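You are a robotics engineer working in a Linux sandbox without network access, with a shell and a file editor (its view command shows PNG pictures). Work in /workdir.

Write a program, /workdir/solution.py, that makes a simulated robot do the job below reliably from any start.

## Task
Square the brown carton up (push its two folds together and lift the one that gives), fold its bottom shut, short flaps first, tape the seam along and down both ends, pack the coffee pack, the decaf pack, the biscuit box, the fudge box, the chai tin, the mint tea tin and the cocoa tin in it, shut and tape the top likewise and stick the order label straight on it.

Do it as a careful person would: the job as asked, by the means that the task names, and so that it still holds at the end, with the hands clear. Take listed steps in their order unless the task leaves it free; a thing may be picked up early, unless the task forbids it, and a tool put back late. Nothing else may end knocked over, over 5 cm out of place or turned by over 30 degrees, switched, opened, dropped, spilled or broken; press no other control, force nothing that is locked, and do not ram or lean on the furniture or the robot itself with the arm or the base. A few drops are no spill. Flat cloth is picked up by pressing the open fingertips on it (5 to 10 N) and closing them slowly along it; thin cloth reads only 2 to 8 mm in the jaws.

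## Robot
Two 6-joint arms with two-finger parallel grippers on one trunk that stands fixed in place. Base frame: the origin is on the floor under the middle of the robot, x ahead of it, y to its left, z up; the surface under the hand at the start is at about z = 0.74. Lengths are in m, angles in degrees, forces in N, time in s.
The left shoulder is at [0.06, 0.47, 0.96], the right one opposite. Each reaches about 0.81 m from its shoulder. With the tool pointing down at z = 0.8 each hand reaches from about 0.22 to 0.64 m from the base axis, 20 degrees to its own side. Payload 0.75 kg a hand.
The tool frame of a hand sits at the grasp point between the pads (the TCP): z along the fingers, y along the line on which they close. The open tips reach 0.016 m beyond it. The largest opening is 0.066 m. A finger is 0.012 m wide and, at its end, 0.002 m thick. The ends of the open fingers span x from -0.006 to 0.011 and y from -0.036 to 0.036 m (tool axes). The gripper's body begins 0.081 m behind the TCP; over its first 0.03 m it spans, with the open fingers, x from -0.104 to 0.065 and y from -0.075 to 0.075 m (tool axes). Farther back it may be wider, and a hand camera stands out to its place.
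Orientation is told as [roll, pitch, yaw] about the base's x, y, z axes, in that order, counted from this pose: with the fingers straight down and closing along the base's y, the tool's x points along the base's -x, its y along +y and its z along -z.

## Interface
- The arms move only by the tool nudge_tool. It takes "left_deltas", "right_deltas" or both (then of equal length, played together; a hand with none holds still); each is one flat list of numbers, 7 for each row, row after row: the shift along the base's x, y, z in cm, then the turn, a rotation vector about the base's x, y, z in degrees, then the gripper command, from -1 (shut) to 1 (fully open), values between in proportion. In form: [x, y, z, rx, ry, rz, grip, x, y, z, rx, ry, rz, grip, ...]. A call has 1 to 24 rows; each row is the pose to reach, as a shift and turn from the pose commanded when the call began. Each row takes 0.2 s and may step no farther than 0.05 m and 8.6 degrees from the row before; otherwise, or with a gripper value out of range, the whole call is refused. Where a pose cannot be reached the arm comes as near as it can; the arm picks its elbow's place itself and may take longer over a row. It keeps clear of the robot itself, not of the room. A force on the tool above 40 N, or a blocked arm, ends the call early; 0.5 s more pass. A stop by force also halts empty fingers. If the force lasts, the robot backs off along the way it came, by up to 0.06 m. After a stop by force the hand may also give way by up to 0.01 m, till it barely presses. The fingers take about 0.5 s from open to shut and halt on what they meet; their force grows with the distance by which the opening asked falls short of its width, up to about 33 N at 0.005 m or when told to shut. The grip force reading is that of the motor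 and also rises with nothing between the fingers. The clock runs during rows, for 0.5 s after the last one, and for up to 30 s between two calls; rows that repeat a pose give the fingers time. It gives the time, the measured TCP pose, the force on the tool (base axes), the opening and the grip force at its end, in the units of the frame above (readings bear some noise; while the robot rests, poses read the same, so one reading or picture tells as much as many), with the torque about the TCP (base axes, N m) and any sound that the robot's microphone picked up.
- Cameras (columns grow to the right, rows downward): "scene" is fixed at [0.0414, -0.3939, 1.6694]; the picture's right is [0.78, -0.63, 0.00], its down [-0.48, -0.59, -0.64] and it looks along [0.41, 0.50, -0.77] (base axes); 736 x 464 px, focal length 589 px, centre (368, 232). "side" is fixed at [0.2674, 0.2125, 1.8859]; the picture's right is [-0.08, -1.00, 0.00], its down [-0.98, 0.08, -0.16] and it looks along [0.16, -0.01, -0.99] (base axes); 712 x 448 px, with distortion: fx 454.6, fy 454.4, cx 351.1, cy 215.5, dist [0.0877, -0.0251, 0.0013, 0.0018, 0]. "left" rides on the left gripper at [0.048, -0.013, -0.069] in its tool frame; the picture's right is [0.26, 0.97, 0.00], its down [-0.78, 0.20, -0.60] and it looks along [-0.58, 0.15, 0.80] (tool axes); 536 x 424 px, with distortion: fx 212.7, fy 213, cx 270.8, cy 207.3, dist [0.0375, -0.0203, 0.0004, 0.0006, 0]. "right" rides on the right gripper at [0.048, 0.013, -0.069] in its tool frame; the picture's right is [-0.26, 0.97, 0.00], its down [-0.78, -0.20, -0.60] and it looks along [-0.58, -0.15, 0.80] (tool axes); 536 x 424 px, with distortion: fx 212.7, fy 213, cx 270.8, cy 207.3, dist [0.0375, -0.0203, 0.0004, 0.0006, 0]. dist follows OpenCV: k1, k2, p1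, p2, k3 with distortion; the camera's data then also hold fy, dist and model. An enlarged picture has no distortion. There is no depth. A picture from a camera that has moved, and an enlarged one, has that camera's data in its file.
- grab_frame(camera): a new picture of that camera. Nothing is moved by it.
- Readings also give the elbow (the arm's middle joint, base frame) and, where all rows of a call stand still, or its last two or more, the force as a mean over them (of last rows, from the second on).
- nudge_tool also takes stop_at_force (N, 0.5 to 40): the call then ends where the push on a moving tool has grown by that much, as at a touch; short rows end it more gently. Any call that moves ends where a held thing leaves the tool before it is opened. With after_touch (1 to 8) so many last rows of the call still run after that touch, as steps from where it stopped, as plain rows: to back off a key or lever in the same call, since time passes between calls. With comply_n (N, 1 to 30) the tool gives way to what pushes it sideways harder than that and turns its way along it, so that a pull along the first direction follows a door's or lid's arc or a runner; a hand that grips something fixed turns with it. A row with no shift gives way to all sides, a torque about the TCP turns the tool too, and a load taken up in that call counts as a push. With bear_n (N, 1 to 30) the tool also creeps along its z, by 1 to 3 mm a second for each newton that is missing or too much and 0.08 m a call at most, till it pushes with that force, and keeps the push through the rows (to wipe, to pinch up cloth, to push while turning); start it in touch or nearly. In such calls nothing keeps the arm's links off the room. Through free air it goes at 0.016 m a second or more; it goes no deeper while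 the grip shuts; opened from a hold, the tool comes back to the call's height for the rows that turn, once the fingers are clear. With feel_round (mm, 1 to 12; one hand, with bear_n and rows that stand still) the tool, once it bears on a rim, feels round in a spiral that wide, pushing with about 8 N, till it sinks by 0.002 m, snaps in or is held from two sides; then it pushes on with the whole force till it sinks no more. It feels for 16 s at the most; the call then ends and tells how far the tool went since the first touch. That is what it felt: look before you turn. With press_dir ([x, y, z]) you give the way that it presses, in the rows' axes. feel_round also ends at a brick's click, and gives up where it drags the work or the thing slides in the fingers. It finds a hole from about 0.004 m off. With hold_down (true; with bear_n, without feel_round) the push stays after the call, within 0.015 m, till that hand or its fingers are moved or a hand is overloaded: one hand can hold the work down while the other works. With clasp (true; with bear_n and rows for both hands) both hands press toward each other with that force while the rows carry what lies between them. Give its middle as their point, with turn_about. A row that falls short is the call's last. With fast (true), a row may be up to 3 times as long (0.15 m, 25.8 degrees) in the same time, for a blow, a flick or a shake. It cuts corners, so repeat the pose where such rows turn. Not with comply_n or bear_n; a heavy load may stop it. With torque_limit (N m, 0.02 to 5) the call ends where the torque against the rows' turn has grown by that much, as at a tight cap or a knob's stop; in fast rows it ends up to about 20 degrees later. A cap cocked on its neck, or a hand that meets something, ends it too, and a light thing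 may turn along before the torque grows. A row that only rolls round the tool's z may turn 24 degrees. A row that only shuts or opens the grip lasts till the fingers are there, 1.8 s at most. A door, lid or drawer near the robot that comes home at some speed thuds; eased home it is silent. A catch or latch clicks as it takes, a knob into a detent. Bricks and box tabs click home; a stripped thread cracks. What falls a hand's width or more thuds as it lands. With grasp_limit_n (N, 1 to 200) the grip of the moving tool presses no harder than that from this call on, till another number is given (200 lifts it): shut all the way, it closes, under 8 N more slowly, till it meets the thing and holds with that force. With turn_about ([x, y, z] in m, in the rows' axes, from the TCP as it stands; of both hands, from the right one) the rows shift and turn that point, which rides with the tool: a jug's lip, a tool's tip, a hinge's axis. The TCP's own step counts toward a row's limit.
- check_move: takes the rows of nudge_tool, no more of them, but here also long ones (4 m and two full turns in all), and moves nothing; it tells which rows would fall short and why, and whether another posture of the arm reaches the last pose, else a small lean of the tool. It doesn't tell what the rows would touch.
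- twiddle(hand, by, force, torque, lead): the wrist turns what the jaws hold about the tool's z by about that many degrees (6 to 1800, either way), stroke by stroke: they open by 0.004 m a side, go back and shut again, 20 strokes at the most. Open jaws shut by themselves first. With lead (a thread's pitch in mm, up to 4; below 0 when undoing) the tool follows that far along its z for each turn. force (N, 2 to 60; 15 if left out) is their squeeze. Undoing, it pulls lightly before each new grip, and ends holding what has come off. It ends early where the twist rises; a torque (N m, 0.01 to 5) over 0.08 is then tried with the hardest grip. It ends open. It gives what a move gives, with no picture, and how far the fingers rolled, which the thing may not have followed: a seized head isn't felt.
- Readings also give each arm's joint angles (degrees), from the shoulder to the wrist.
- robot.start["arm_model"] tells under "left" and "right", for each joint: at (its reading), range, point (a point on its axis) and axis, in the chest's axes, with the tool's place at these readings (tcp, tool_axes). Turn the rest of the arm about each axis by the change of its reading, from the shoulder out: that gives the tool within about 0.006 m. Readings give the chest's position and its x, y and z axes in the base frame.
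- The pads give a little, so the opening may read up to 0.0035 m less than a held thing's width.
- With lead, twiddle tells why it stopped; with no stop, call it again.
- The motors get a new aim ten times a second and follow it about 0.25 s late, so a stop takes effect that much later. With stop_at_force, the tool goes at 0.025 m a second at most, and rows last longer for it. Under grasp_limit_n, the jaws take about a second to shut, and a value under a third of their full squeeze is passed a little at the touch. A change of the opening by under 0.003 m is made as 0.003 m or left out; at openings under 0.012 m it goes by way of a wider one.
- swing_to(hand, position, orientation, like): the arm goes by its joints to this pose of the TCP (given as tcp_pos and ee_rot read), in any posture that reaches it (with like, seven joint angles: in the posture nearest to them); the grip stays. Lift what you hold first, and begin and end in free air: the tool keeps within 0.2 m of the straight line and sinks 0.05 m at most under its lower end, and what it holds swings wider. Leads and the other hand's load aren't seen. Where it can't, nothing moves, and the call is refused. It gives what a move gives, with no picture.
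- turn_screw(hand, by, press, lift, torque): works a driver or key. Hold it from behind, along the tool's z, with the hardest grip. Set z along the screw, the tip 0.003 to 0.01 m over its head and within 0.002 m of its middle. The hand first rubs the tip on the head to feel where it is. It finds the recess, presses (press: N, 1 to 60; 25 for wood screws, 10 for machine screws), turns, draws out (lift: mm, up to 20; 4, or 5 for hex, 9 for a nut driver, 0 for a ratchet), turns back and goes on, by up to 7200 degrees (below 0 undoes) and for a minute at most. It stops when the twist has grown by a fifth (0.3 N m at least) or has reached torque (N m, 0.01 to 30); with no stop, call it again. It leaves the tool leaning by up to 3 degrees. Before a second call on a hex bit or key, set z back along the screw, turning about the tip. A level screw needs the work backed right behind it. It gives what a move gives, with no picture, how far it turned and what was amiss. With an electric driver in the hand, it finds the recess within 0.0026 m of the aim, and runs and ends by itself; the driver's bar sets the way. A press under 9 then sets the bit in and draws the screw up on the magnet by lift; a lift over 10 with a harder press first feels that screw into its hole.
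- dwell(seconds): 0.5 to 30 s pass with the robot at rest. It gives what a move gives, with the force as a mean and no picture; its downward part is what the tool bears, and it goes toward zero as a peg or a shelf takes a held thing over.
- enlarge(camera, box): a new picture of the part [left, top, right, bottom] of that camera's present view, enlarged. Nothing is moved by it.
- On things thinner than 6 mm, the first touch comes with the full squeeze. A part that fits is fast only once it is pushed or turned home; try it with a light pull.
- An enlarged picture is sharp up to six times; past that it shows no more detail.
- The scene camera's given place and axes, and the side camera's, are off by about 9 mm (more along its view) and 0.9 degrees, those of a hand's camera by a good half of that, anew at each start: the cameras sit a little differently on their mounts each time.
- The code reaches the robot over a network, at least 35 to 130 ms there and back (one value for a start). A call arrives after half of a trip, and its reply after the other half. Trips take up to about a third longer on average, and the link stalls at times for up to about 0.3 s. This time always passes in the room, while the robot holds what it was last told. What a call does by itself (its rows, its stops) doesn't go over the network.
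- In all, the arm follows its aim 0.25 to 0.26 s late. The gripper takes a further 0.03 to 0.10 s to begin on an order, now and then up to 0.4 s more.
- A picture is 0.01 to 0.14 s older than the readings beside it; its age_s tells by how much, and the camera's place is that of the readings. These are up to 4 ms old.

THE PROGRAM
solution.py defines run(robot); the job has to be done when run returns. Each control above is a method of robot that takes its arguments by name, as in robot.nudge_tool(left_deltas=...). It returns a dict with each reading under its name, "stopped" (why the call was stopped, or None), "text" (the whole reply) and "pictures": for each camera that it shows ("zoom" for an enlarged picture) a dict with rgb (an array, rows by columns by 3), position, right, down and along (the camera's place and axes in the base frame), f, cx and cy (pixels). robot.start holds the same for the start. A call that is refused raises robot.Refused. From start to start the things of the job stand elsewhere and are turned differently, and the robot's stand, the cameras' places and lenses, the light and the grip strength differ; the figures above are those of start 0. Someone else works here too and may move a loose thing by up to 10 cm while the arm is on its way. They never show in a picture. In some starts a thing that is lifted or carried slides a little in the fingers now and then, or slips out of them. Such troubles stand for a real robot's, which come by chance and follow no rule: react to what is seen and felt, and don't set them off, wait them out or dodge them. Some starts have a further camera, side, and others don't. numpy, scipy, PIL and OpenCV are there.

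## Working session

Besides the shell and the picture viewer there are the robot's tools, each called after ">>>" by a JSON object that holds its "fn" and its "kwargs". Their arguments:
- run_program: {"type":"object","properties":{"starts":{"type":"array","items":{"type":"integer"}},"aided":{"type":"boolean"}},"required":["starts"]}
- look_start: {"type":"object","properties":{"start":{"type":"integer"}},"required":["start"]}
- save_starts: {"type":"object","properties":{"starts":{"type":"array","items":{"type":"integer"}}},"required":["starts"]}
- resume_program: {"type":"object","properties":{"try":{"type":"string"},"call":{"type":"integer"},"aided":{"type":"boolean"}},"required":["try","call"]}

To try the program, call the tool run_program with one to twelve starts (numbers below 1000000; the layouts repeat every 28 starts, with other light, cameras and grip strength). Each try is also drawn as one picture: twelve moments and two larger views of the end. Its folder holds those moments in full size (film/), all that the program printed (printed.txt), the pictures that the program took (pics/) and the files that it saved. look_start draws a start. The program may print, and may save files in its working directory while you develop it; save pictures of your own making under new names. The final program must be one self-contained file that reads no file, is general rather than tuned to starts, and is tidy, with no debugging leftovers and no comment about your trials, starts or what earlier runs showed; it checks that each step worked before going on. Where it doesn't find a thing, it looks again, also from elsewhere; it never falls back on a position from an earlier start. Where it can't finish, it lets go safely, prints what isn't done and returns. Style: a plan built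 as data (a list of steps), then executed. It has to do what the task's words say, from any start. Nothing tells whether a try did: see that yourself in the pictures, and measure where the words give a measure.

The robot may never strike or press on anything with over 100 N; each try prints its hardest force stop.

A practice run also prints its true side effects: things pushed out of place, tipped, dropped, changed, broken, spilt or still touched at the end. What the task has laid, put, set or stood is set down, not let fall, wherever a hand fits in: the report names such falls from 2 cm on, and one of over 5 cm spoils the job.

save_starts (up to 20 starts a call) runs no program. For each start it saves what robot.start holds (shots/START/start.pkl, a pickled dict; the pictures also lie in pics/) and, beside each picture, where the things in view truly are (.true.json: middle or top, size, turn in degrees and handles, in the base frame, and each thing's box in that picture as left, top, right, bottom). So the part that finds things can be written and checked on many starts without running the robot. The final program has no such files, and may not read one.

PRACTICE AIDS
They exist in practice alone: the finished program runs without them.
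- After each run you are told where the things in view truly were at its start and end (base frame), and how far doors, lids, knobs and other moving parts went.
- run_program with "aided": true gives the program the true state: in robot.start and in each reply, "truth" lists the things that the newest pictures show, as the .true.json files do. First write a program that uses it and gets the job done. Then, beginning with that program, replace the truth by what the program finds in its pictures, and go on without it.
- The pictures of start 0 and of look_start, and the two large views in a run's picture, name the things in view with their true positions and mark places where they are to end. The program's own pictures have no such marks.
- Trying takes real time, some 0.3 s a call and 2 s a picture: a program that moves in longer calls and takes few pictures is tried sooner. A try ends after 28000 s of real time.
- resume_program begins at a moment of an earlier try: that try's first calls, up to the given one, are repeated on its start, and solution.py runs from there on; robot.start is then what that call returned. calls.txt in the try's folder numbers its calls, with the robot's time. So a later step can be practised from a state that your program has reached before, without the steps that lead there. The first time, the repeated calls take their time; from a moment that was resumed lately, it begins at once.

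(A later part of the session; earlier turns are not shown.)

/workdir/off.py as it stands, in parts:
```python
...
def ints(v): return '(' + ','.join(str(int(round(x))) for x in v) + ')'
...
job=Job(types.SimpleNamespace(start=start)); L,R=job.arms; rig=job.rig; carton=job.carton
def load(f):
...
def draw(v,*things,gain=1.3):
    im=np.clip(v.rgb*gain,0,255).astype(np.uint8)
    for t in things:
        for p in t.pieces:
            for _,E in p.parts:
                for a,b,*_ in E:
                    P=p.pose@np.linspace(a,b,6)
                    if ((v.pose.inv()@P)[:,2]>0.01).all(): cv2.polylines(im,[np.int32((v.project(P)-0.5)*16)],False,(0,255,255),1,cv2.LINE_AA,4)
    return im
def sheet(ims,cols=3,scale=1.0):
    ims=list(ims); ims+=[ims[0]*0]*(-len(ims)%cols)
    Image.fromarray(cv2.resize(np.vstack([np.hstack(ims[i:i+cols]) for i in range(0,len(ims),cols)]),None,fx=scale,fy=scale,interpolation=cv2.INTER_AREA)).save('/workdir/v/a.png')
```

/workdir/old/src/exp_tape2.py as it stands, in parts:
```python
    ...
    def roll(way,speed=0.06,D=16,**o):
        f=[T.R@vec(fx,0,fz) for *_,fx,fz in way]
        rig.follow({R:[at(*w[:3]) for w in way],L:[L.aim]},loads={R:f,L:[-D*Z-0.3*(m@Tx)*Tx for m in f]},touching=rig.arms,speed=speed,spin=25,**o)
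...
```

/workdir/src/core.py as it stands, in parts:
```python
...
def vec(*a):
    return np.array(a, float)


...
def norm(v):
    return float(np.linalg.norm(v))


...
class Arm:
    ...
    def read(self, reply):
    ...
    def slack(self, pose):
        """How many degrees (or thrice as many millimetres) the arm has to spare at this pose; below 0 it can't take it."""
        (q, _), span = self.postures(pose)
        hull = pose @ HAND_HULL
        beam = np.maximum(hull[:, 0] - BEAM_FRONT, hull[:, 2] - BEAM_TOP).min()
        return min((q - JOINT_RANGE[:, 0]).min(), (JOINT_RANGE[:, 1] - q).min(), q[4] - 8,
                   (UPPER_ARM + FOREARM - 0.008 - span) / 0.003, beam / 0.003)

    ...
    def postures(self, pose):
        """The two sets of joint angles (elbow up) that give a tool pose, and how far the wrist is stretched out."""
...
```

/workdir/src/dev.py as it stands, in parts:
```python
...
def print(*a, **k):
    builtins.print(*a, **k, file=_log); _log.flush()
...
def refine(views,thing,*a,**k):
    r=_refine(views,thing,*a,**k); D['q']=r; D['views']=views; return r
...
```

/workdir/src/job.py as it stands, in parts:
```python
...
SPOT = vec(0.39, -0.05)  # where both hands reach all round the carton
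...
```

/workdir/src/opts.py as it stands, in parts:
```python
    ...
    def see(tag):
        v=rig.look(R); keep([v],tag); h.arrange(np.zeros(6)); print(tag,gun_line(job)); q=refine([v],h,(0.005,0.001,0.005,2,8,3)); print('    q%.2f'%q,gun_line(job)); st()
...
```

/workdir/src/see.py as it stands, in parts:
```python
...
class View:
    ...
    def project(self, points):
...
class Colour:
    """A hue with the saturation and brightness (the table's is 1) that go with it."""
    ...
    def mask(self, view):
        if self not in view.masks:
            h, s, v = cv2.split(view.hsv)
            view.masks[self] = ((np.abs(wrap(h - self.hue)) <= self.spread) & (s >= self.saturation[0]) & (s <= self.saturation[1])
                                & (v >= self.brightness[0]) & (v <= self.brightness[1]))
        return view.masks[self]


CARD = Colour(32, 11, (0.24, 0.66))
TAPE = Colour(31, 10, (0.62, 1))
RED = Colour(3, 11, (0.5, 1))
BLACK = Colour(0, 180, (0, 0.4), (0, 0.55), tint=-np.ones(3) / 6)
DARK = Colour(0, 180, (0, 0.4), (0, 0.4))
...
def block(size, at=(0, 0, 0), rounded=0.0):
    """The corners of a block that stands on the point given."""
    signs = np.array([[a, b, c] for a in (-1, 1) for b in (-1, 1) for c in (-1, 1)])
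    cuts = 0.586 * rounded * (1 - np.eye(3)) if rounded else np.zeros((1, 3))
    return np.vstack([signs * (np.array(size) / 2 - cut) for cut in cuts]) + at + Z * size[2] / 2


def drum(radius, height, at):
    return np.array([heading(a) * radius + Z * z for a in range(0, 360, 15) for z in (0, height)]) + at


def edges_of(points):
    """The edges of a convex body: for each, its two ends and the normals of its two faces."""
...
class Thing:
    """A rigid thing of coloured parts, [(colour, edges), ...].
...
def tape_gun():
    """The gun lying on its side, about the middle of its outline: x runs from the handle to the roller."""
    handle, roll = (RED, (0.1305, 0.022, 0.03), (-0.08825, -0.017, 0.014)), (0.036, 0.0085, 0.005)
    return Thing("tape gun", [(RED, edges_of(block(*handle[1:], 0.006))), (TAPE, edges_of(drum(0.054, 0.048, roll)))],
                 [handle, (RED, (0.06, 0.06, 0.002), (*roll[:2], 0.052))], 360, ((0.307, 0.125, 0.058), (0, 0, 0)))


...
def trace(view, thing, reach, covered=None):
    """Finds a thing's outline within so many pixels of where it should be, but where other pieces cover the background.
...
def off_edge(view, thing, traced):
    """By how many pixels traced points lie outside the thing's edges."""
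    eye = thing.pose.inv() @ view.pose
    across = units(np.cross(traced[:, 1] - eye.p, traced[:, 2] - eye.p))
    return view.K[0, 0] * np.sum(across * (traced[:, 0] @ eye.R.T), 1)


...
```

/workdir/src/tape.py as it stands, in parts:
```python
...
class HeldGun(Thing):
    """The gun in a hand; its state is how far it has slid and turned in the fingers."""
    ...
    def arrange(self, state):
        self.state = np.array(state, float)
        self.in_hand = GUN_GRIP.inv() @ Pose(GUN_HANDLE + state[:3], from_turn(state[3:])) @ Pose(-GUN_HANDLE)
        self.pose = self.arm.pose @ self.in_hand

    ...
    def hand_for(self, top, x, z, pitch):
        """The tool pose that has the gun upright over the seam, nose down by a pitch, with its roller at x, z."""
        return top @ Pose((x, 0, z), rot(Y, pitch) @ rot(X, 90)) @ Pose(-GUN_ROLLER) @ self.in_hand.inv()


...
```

View /workdir/v/a.png

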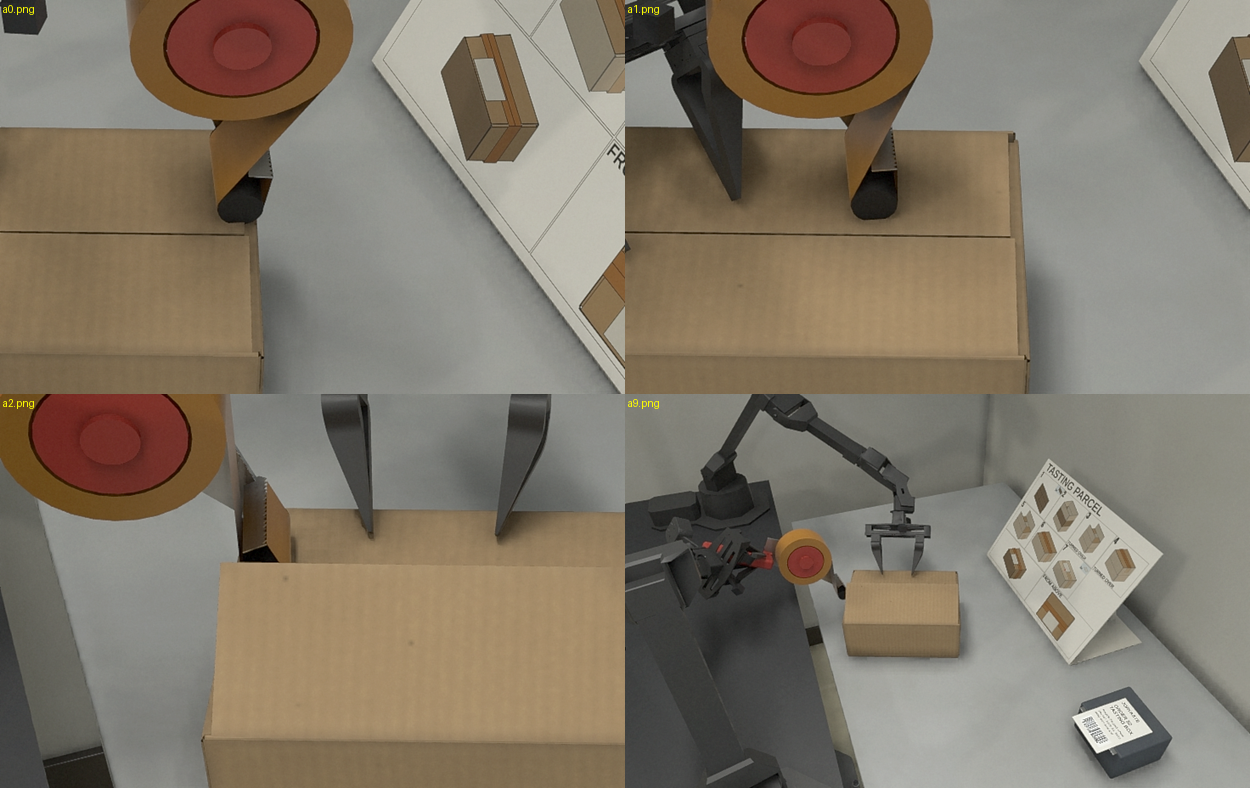

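```bash
cd /workdir; for r in 082 103 108; do echo == $r; cat runs/${r}*/log.txt | cut -c1-170 | grep -v "^    B\|^  jp"; done; sed -n '/^def experiment/,/^def run/p' runs/108*/solution.py | cut -c1-250
```

```text
== 082
off t=218.0 | r s(-2,-2,0) p(135,12,1046) e(-1,0,1) r0.5 F(-1,1,-2) o21.7
     roller (-143,0,-10) push (-1,1,4) left e (-3,0,1)
off t=218.0 | r s(-2,-2,0) p(135,12,1046) e(-1,0,1) r0.5 F(-1,1,-2) o21.7
     roller (-143,0,-10) push (-1,1,4) left e (-3,0,1)
  >> t=219.4 heard: rip
wall t=219.4 | r s(-2,-2,0) p(143,11,1045) e(0,0,1) r0.9 F(-8,8,-4) o21.7
     roller (-134,2,-10) push (-10,6,2) left e (-7,-3,0)
  >> t=221.5 heard: rip
down t=221.5 | r s(-2,-2,0) p(145,10,1005) e(2,-1,4) r0.9 F(-7,2,1) o21.8
     roller (-133,0,-50) push (-7,0,7) left e (-7,-3,0)
cut 38 t=223.1 | r s(-2,-2,0) p(165,4,1022) e(4,-1,1) r1.2 F(-7,5,-6) o21.8
     roller (-131,-1,-53) push (-8,3,0) left e (-7,-3,0)
cut 44 t=224.2 | r s(-2,-2,0) p(187,-2,1031) e(11,-3,-3) r2.2 F(-5,4,-8) o22.6
     roller (-124,-4,-57) push (-6,3,-2) left e (-8,-3,0)
  >> t=225.2 heard: snap
cut 50 t=225.2 | r s(-2,-2,0) p(200,-4,1047) e(7,-1,2) r1.4 F(-7,3,-6) o22.6
     roller (-126,-1,-52) push (-7,1,-1) left e (-8,-3,0)
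cut 56 t=226.2 | r s(-2,-2,0) p(215,-9,1059) e(4,-1,4) r1.3 F(-7,2,-4) o22.6
     roller (-129,-1,-49) push (-7,0,1) left e (-8,-3,0)
cut 62 t=227.3 | r s(-2,-2,0) p(231,-14,1069) e(1,-1,7) r1.1 F(-7,4,-2) o22.6
     roller (-134,0,-48) push (-8,2,3) left e (-8,-3,0)
away t=228.9 | r s(-1,-1,0) p(196,-5,1062) e(-1,-1,0) r1.0 F(-1,-6,-4) o22.6
     roller (-170,-5,-55) push (0,-6,1) left e (-8,-2,0)
== 103
  >> t=914.9 heard: rip
   start roller (-132,2,-13) pitch 20.5 push (-1,-7,5) left e (-5,-4,2) o21.8
      gun (167,45,923) -20.0 92 model (166,43,929) (91,20,-22)
  >> t=916.5 heard: rip
   down roller (-133,2,-32) pitch 20.1 push (-4,1,3) left e (-5,-4,2) o21.8
   down roller (-133,2,-40) pitch 20.2 push (-6,0,5) left e (-5,-4,2) o21.8
  >> t=918.1 heard: snap, rip
   down roller (-132,2,-48) pitch 20.1 push (-2,-6,7) left e (-5,-4,2) o21.8
  >> t=919.0 right hand out of reach, approached as far as the arm can: row 1 (row 1: the arm would meet the robot's body; short by 0.006 m and 0.0 degrees)
STOP t=919.0 | l s(4,-4,4) p(399,24,856) e(0,0,0) r0.0 F(1,0,22) o65.7 | r s(-3,1,1) p(114,64,893) e(0,0,0) r0.0 F(-4,-7,4) o21.8
    box ([0.364, -0.13, 0.792], 158.0, 90) backT=90.3 backW=90.9 frontT=90.2 leftT=90.0 leftW=89.1 rightT=90.0 rightW=89.1
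== 108
no state 3.8060000000000067
   start roller (127,-9,6) tilt 1.8 skew 0.1 pitch 59 F (5,6,2) o21.7
  >> t=896.8 heard: rip
   80 roller (70,-5,6) tilt 1.4 skew 1.0 pitch 55 F (-1,-1,9) o22.7
  >> t=898.8 heard: rip
   40 roller (31,-5,5) tilt 1.1 skew 0.8 pitch 50 F (0,-1,5) o22.7
  >> t=904.1 heard: rip
   left roller (31,-5,5) tilt 1.4 skew 1.0 pitch 50 F (-1,-5,7) o22.7
  >> t=906.1 heard: rip
   0 roller (-6,-7,4) tilt 1.9 skew 1.1 pitch 45 F (1,-5,10) o22.7
    box ([0.365, -0.14, 0.792], 157.0, 90) backT=90.3 backW=90.8 frontT=90.3 leftB=89.7 leftT=90.0 leftW=89.2 rightT=90.0 rightW=89.2
  >> t=908.0 heard: rip
   -0.04 roller (-49,-8,3) tilt 1.9 skew 1.0 pitch 42 F (2,-7,5) o22.7
    box ([0.365, -0.14, 0.792], 157.0, 90) backT=90.3 backW=90.8 frontT=90.3 leftB=89.7 leftT=90.0 leftW=89.2 rightT=90.0 rightW=89.2
  >> t=910.0 heard: rip
   -0.08 roller (-86,-9,2) tilt 2.4 skew 1.1 pitch 37 F (4,-7,5) o22.7
    box ([0.365, -0.14, 0.792], 157.0, 90) backT=90.3 backW=90.8 frontT=90.3 leftB=89.7 leftT=90.0 leftW=89.2 rightT=90.0 rightW=89.2
  >> t=911.6 heard: rip
   -0.1 roller (-105,-8,2) tilt 2.3 skew 1.0 pitch 35 F (4,-8,7) o22.7
    box ([0.365, -0.14, 0.792], 157.0, 90) backT=90.3 backW=90.8 frontT=90.3 leftB=89.7 leftT=90.0 leftW=89.2 rightT=90.0 rightW=89.2
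   -0.115 roller (-119,-8,1) tilt 2.7 skew 1.0 pitch 34 F (5,-9,6) o22.7
    box ([0.365, -0.14, 0.792], 157.0, 90) backT=90.3 backW=90.8 frontT=90.3 leftB=89.7 leftT=90.0 leftW=89.2 rightT=90.0 rightW=89.2
def experiment(robot):
    rig,L,R=begin(robot); known(rig,[])
    B=boxframe(rig,'scene'); rig.box=(B,(0.25,0.18,0.11)); T=topframe(B,0).shifted(0.002*Z); h=hd(T)
    at,info,roll=gunkit(rig,T); info('start','a0')
    roll([(0.08,0.012,55,0,-9)]); info('80','a1'); roll([(0.04,0.012,50,0,-10.1)]); info('40','a2')
    hold=finger(T@vec(-0.02,0.062,0),lean(45,h-90),-heading(h),0)
    rig.move(L,L.aim.shifted(0.02*Z),hold.shifted(0.03*Z+0.02*T.R[:,1]),hold.shifted(0.012*Z),speed=0.1)
    rig.push(L,hold,load=-15*Z); info('left','a3')
    for i,(x,p,N) in enumerate(((0,46,10.9),(-0.04,42,11.2),(-0.08,38,12.5),(-0.1,36,13),(-0.115,35,13.6))):
        roll([(x,0.012,p,0,-N)]); info(str(x),'a%d'%(4+i)); ang(rig,None)
```

```bash
cd /workdir; cat > u2.py <<'EOF'
from off import *
ims=[]
hub=(RED,edges_of(drum(0.0368,0.001,(0.036,0.0085,0.0525))))
for f in sorted(glob.glob('runs/114*/v*.pkl'))[1:]:
    V,d=load(f); R.pose=V[0].hand; h=HeldGun(job.gun,R); h.parts=h.parts+[hub]; out=[]
    t0=time.time()
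    for sw in (-9,0,9):
        for dx in (-0.01,0,0.01,0.02):
            h.arrange([dx,0,0,0,sw,0]); q=refine(V,h,(0.01,0.001,0.005,2,8,3)); out.append((q,h.state)); print(sw,dx,'%.2f'%q,ints(1000*h.state[:3]),np.round(h.state[3:],1))
    print(time.time()-t0)
    h.arrange(max(out,key=lambda o:o[0])[1]); im=draw(V[0],gain=2)
    for p in h.pieces:
        tr,n=trace(V[0],p,3); P=V[0].project(V[0].pose@tr[:,0])
        for x in P: cv2.circle(im,tuple(np.int32(x)),2,(0,255,0),-1)
        print(len(tr),n)
    ims+=[draw(V[0],h,gain=2),im]
sheet(ims,2,1.0)
EOF
python3 u2.py
```

```text
-9 -0.01 0.33 (-8,1,3) [ 0.9 -4.2 -4. ]
-9 0 0.45 (1,1,1) [-0.1  6.8  0.6]
-9 0.01 0.18 (10,1,2) [ 1.  -7.1 -2.9]
-9 0.02 0.19 (20,1,-1) [ 0.6 -0.4 -2.9]
0 -0.01 0.27 (-7,1,2) [ 1.  -2.1 -3.1]
0 0 0.52 (1,0,2) [-0.7  7.6  0.6]
0 0.01 0.15 (6,1,0) [ 1.1  1.  -2.5]
0 0.02 0.18 (18,1,0) [ 0.4 -1.2 -3. ]
9 -0.01 0.34 (-2,2,0) [ 2.6  8.6 -0.1]
9 0 0.58 (1,0,4) [-0.7  8.8  1. ]
9 0.01 0.59 (1,0,3) [-0.7  8.6  1. ]
9 0.02 0.17 (11,1,-1) [1.3 9.6 0.5]
0.14549517631530762
83 129
-9 -0.01 0.17 (-5,0,-1) [ 0.1 -2.2  0. ]
-9 0 0.48 (1,-2,4) [0.5 7.7 0.8]
-9 0.01 0.13 (6,0,4) [-0.8 -9.8 -1. ]
-9 0.02 0.10 (18,0,0) [-0.  -6.4 -1.5]
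0 -0.01 0.24 (-3,0,2) [-0.1  3.  -0.3]
0 0 0.51 (1,-2,5) [0.4 8.3 0.9]
0 0.01 0.54 (1,-2,4) [0.4 8.3 0.8]
0 0.02 0.17 (22,0,-2) [ 0.8  3.3 -1.3]
9 -0.01 0.26 (-1,0,-1) [ 1.2  6.9 -0.3]
9 0 0.60 (2,-2,5) [ 0.3 10.1  1.1]
9 0.01 0.55 (2,-2,6) [-0.3 10.3  1.4]
9 0.02 0.32 (7,0,-1) [-1.   7.5  0. ]
0.14618492126464844
84 131
-9 -0.01 0.18 (-9,0,2) [  1.5 -11.4  -4.3]
-9 0 0.33 (-1,-1,4) [ 2.7  1.6 -1.4]
-9 0.01 0.40 (8,-1,-1) [-1.4  4.3 -1.3]
-9 0.02 0.08 (21,0,-4) [ 0.9 -0.4 -2.5]
0 -0.01 0.12 (-6,0,1) [ 1.  -3.4 -1.4]
0 0 0.33 (-1,-1,4) [ 2.2  1.9 -1.6]
0 0.01 0.44 (7,-1,1) [-1.   6.3 -0.3]
0 0.02 0.18 (14,0,-5) [ 0.3  5.5 -1.1]
9 -0.01 0.11 (-5,0,-1) [ 1.   8.  -0.2]
9 0 0.33 (6,-1,0) [ 1.4  8.3 -0.2]
9 0.01 0.52 (7,-2,3) [-0.9  8.9  0.4]
9 0.02 0.36 (10,-1,0) [-0.1  9.   1.1]
0.1456470489501953
79 134
```

View /workdir/v/a.png

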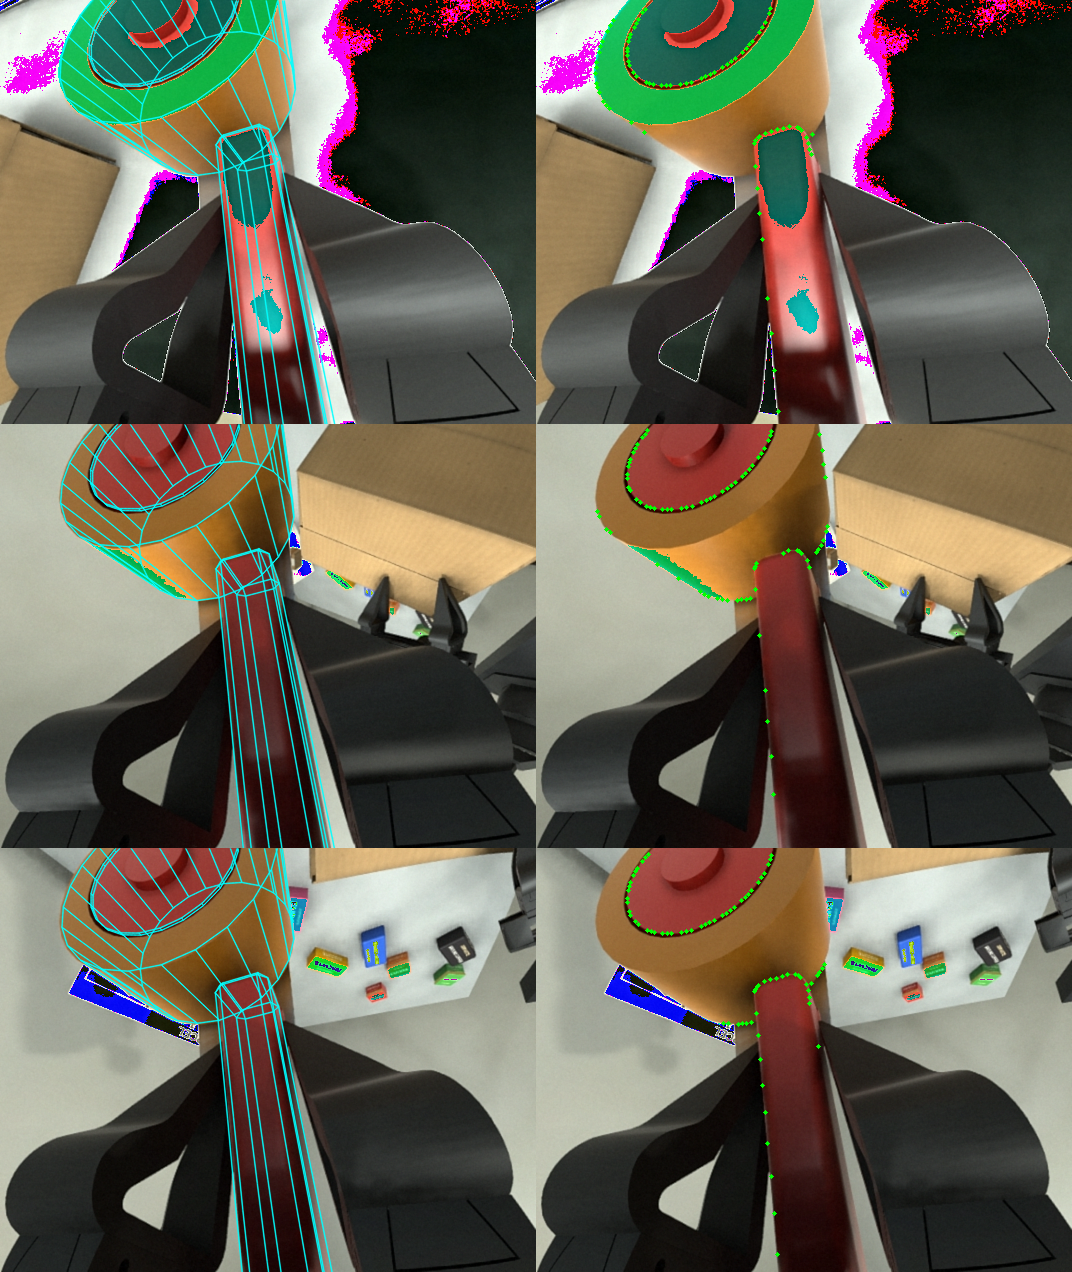

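```bash
cd /workdir; sed -i 's/im=np.clip(v.rgb\*gain,0,255)/im=np.clip(v.rgb*float(gain),0,255)/' off.py; cat > u2.py <<'EOF'
from off import *
from scipy.optimize import least_squares
data=[]
for f,s in zip(sorted(glob.glob('runs/114*/v*.pkl'))[1:],([0.001,0,0.002,0,9,1],[0.002,-0.002,0.004,0,9,1],[0.007,-0.002,0.003,-1,9,0.4])):
    V,d=load(f); data.append((V[0],np.array(s,float)))
def parts(m):
    hr,hz,rr,rx,ry,hf=m
    return [(RED,edges_of(block((0.1535+hf,0.022,0.03),((hf-0.1535)/2,-0.017,0.014),0.006))),(TAPE,edges_of(drum(rr,0.048,(rx,ry,0.005)))),(RED,edges_of(drum(hr,0.001,(rx,ry,hz-0.001))))]
m0=vec(0.0368,0.0535,0.054,0.036,0.0085,-0.023)
def mk(v,s,m):
    R.pose=v.hand; h=HeldGun(job.gun,R); h.parts=parts(m); h.arrange(s); return h
m=m0.copy(); S=[s for _,s in data]
for reach in (9,5,3,3):
    T=[]
    for (v,_),s in zip(data,S):
        h=mk(v,s,m); P=h.parts; per=[]
        for k in range(3):
            h.parts=[P[k]]; tr,n=trace(v,h,reach); E=P[k][1]
            idx=[(np.argmin(np.linalg.norm(E[:,:2].reshape(-1,3)-a,axis=1)),np.argmin(np.linalg.norm(E[:,:2].reshape(-1,3)-b,axis=1))) for _,a,b in tr]
            per.append((tr,n))
        T.append(per)
    def move(k,pts,m2):
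        pts=pts.copy()
        if k==0: pts[:,0]+=(pts[:,0]>-0.08)*(m2[5]-m[5])
        else:
            r=(m2[2]/m[2]) if k==1 else m2[0]/m[0]; pts[:,:2]=(pts[:,:2]-m[3:5])*r+m2[3:5]
            if k==2: pts[:,2]+=m2[1]-m[1]
        return pts
    H=[mk(v,s,m) for (v,_),s in zip(data,S)]
    def res(x):
        out=[]
        for i,((v,_),h) in enumerate(zip(data,H)):
            R.pose=v.hand; h.arrange(x[6+6*i:12+6*i])
            for k,(tr,n) in enumerate(T[i]):
                if len(tr): out.append(off_edge(v,h,np.stack([tr[:,0],move(k,tr[:,1],x[:6]),move(k,tr[:,2],x[:6])],1)))
            out.append((x[6+6*i:12+6*i]-vec(0,0,0,0,9,0))/vec(0.01,0.001,0.005,1.5,8,2))
        out.append((x[:6]-m0)/vec(0.003,0.001,0.0005,0.002,0.001,0.003)); return np.concatenate(out)
    r=least_squares(res,np.concatenate([m]+S),loss='cauchy',x_scale=np.r_[np.full(6,1e-3),np.tile([1e-3]*3+[1]*3,3)])
    m=r.x[:6]; S=list(r.x[6:].reshape(3,6)); print(m,[[(len(t),n) for t,n in per] for per in T],np.mean(np.abs(r.fun)))
for s in S: print(s)
sheet([cv2.resize(draw(v,mk(v,s,m),gain=1.6)[:220,30:330],None,fx=2,fy=2) for (v,_),s in zip(data,S)],2,1.0)
EOF
python3 u2.py
```

```text
[ 0.0372  0.0545  0.0567  0.0371  0.0109 -0.0237] [[(30, np.int64(32)), (18, np.int64(59)), (42, np.int64(43))], [(19, np.int64(29)), (20, np.int64(58)), (42, np.int64(42))], [(29, np.int64(33)), (10, np.int64(60)), (41, np.int64(42))]] 0.5813520739019034
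[ 0.0379  0.0548  0.0581  0.0377  0.0119 -0.0237] [[(33, np.int64(34)), (19, np.int64(58)), (40, np.int64(40))], [(18, np.int64(28)), (22, np.int64(60)), (40, np.int64(40))], [(26, np.int64(31)), (9, np.int64(61)), (40, np.int64(40))]] 0.5141595716195281
[ 0.0379  0.0549  0.0581  0.0376  0.0118 -0.0237] [[(31, np.int64(32)), (17, np.int64(58)), (39, np.int64(39))], [(19, np.int64(28)), (23, np.int64(60)), (40, np.int64(40))], [(26, np.int64(31)), (9, np.int64(61)), (40, np.int64(40))]] 0.4694697177432512
[ 0.038   0.0549  0.0585  0.038   0.012  -0.0237] [[(31, np.int64(32)), (17, np.int64(58)), (39, np.int64(39))], [(19, np.int64(28)), (20, np.int64(60)), (40, np.int64(40))], [(27, np.int64(32)), (9, np.int64(61)), (40, np.int64(40))]] 0.4572601901622008
[ 0.0071  0.0034 -0.0063  1.0549  8.5734  0.1952]
[ 0.0057 -0.0004 -0.0013 -0.0193  9.607   0.0871]
[ 0.0102 -0.0009 -0.0023 -0.269   9.4774 -0.2267]
```

View /workdir/v/a.png

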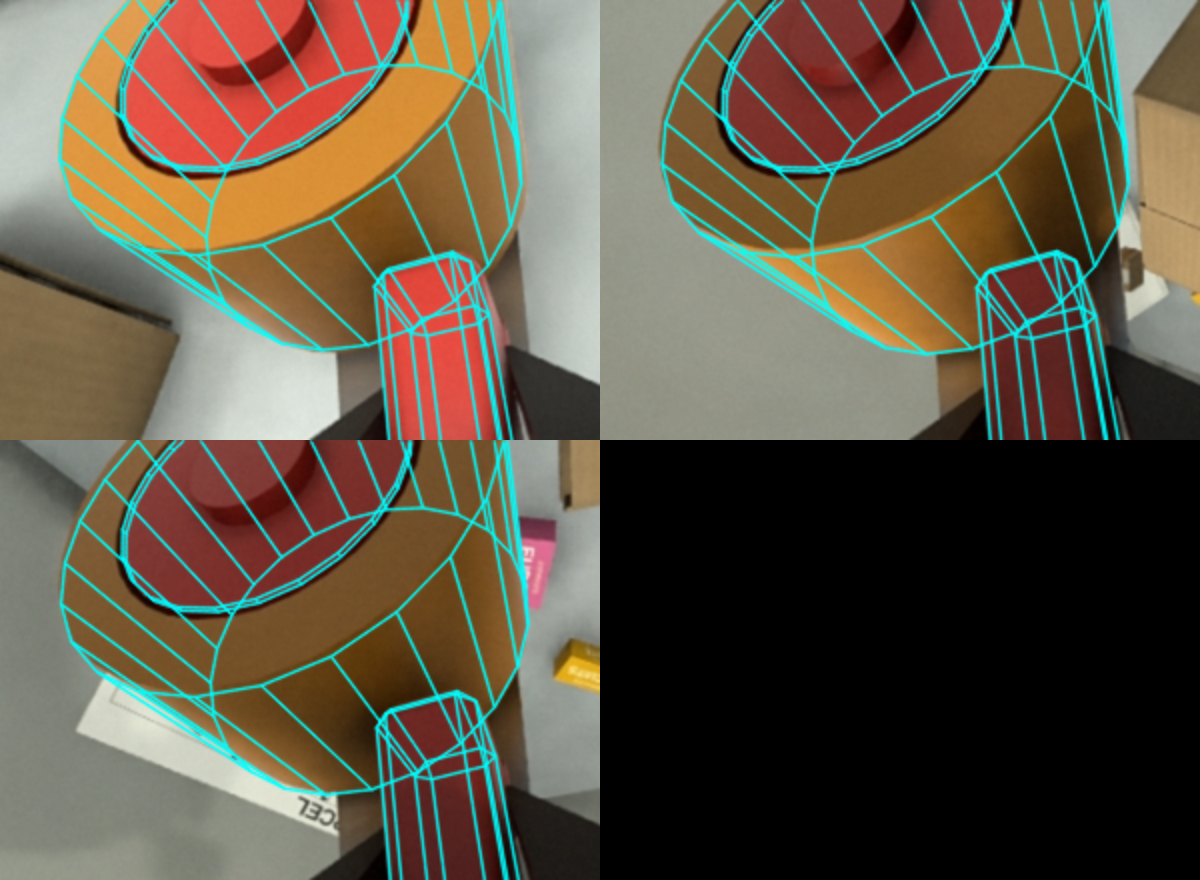

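```bash
cd /workdir; cat > u3.py <<'EOF'
from off import *
ims=[]
for f in sorted(glob.glob('runs/114*/v*.pkl'))[1:]:
    V,d=load(f); v=V[0]; im=draw(v,gain=1.6); im[TAPE.mask(v)]=(0,255,0); im[RED.mask(v)]=(0,0,255); im[~v.clear]//=3; ims.append(im)
    print(v.hsv[70,70],v.hsv[110,130],v.hsv[150,160],v.hsv[50,130])
sheet(ims,3,0.8)
EOF
python3 u3.py
```

```text
[30.7859  0.7114  1.2761] [31.6808  0.7477  1.2459] [28.156   0.5617  0.9127] [3.8356 0.7102 1.2891]
[30.8757  0.6077  0.7014] [31.8043  0.6982  0.67  ] [31.4695  0.724   1.1346] [3.6235 0.6577 0.691 ]
[29.142   0.5885  0.7061] [30.3008  0.6506  0.6692] [30.2924  0.6571  0.739 ] [3.004  0.6274 0.7073]
```

View /workdir/v/a.png

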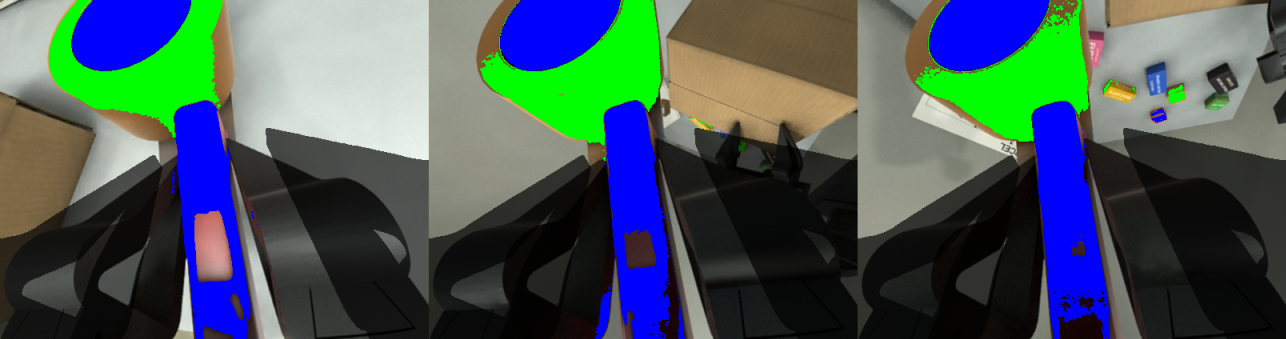

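```bash
cd /workdir; sed -i 's/(TAPE,edges_of(drum(rr/(ROLL,edges_of(drum(rr/; s/^data=\[\]/data=[]; ROLL=Colour(31,11,(0.33,1))/; s/vec(0.003,0.001,0.0005,0.002,0.001,0.003)/vec(0.003,0.0005,0.00003,0.001,0.0003,0.003)/' u2.py; python3 u2.py; python3 - <<'EOF'
import json
t=json.load(open('/workdir/shots/0/pics/000_scene.true.json')); t=t['things'] if isinstance(t,dict) else t
print([x for x in t if 'gun' in x['name']])
EOF
```

```text
[ 0.0356  0.0535  0.054   0.036   0.0086 -0.0228] [[(30, np.int64(32)), (46, np.int64(59)), (42, np.int64(43))], [(19, np.int64(29)), (45, np.int64(58)), (42, np.int64(42))], [(29, np.int64(33)), (46, np.int64(60)), (41, np.int64(42))]] 0.5978358606213859
[ 0.0357  0.0535  0.054   0.036   0.0086 -0.0229] [[(28, np.int64(32)), (44, np.int64(59)), (41, np.int64(41))], [(18, np.int64(27)), (47, np.int64(59)), (41, np.int64(41))], [(25, np.int64(31)), (48, np.int64(60)), (41, np.int64(41))]] 0.45312433034716115
[ 0.0357  0.0534  0.054   0.036   0.0086 -0.023 ] [[(27, np.int64(33)), (44, np.int64(59)), (41, np.int64(41))], [(17, np.int64(28)), (47, np.int64(59)), (41, np.int64(41))], [(23, np.int64(33)), (48, np.int64(60)), (41, np.int64(41))]] 0.3607399700599597
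[ 0.0357  0.0534  0.054   0.036   0.0086 -0.023 ] [[(27, np.int64(33)), (44, np.int64(59)), (41, np.int64(41))], [(17, np.int64(28)), (47, np.int64(59)), (41, np.int64(41))], [(23, np.int64(33)), (48, np.int64(60)), (41, np.int64(41))]] 0.3590495890276472
[ 0.0008  0.0002  0.0028 -0.1254  9.1209  1.2358]
[ 0.0011 -0.002   0.0047 -0.1169  9.2696  1.0991]
[ 0.0059 -0.0024  0.0034 -0.467   8.9376  0.6718]
[]
```

```bash
cd /workdir; python3 - <<'EOF'
import re
s=open('src/see.py').read()
s=s.replace('TAPE = Colour(31, 10, (0.62, 1))\n','TAPE = Colour(31, 10, (0.62, 1))\nROLL = Colour(31, 11, (0.33, 1))\n')
s=s.replace('''    return Thing("tape gun", [(RED, edges_of(block(*handle[1:], 0.006))), (TAPE, edges_of(drum(0.054, 0.048, roll)))],
                 [handle, (RED, (0.06, 0.06, 0.002), (*roll[:2], 0.052))], 360, ((0.307, 0.125, 0.058), (0, 0, 0)))''','''    parts = [(RED, block(*handle[1:], 0.006)), (ROLL, drum(0.054, 0.048, roll)), (RED, drum(0.0357, 0.001, roll + 0.0474 * Z))]
    return Thing("tape gun", [(colour, edges_of(shape)) for colour, shape in parts],
                 [handle, (RED, (0.06, 0.06, 0.002), (*roll[:2], 0.052))], 360, ((0.307, 0.125, 0.058), (0, 0, 0)))''')
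open('src/see.py','w').write(s)
EOF
cat > u4.py <<'EOF'
from off import *
carton.lying=False
for top_z,lower in ((0,0),(0,90)):
  carton.arrange(np.r_[SPOT,-18,90,[lower]*4,[90]*4]); T=carton.top; print('top',T.p)
  for grip_lean in (45,36,54):
    h=HeldGun(job.gun,R); h.arrange([0,0,0,0,45-grip_lean,0]); s=''
    for w in ((0.152,0.04,76),(0.152,0.02,70),(0.1355,-0.05,76),(0.1355,-0.01,70),(0.1355,0.016,62),(0.11,0.012,58),(0,0.012,46),(-0.145,0.012,33),(-0.1355,-0.045,30),(-0.1355,-0.045,54),(-0.16,-0.045,54)):
        P=h.hand_for(T,*w); (q,_),span=R.postures(P); s+=' %.0f/%.0f'%(1000*span,R.slack(P))
    print(grip_lean,s)
EOF
python3 u4.py
```

```text
top [ 0.39  -0.05   0.928]
45  573/8 541/19 516/27 516/27 504/31 480/27 436/33 465/44 441/38 436/40 443/43
36  598/0 565/11 540/19 540/19 528/23 505/31 465/44 496/34 472/40 467/44 475/41
54  550/16 518/27 494/30 494/28 482/22 457/16 409/20 434/50 411/37 406/30 413/33
top [ 0.39   -0.05    0.8438]
45  528/23 497/29 481/24 475/22 459/17 436/12 395/26 437/33 426/10 401/33 410/36
36  551/16 520/26 503/32 498/33 483/29 460/25 424/37 468/35 456/12 432/40 440/40
54  506/31 476/22 461/20 455/16 439/9 414/0 369/17 407/31 397/8 373/27 381/30
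```

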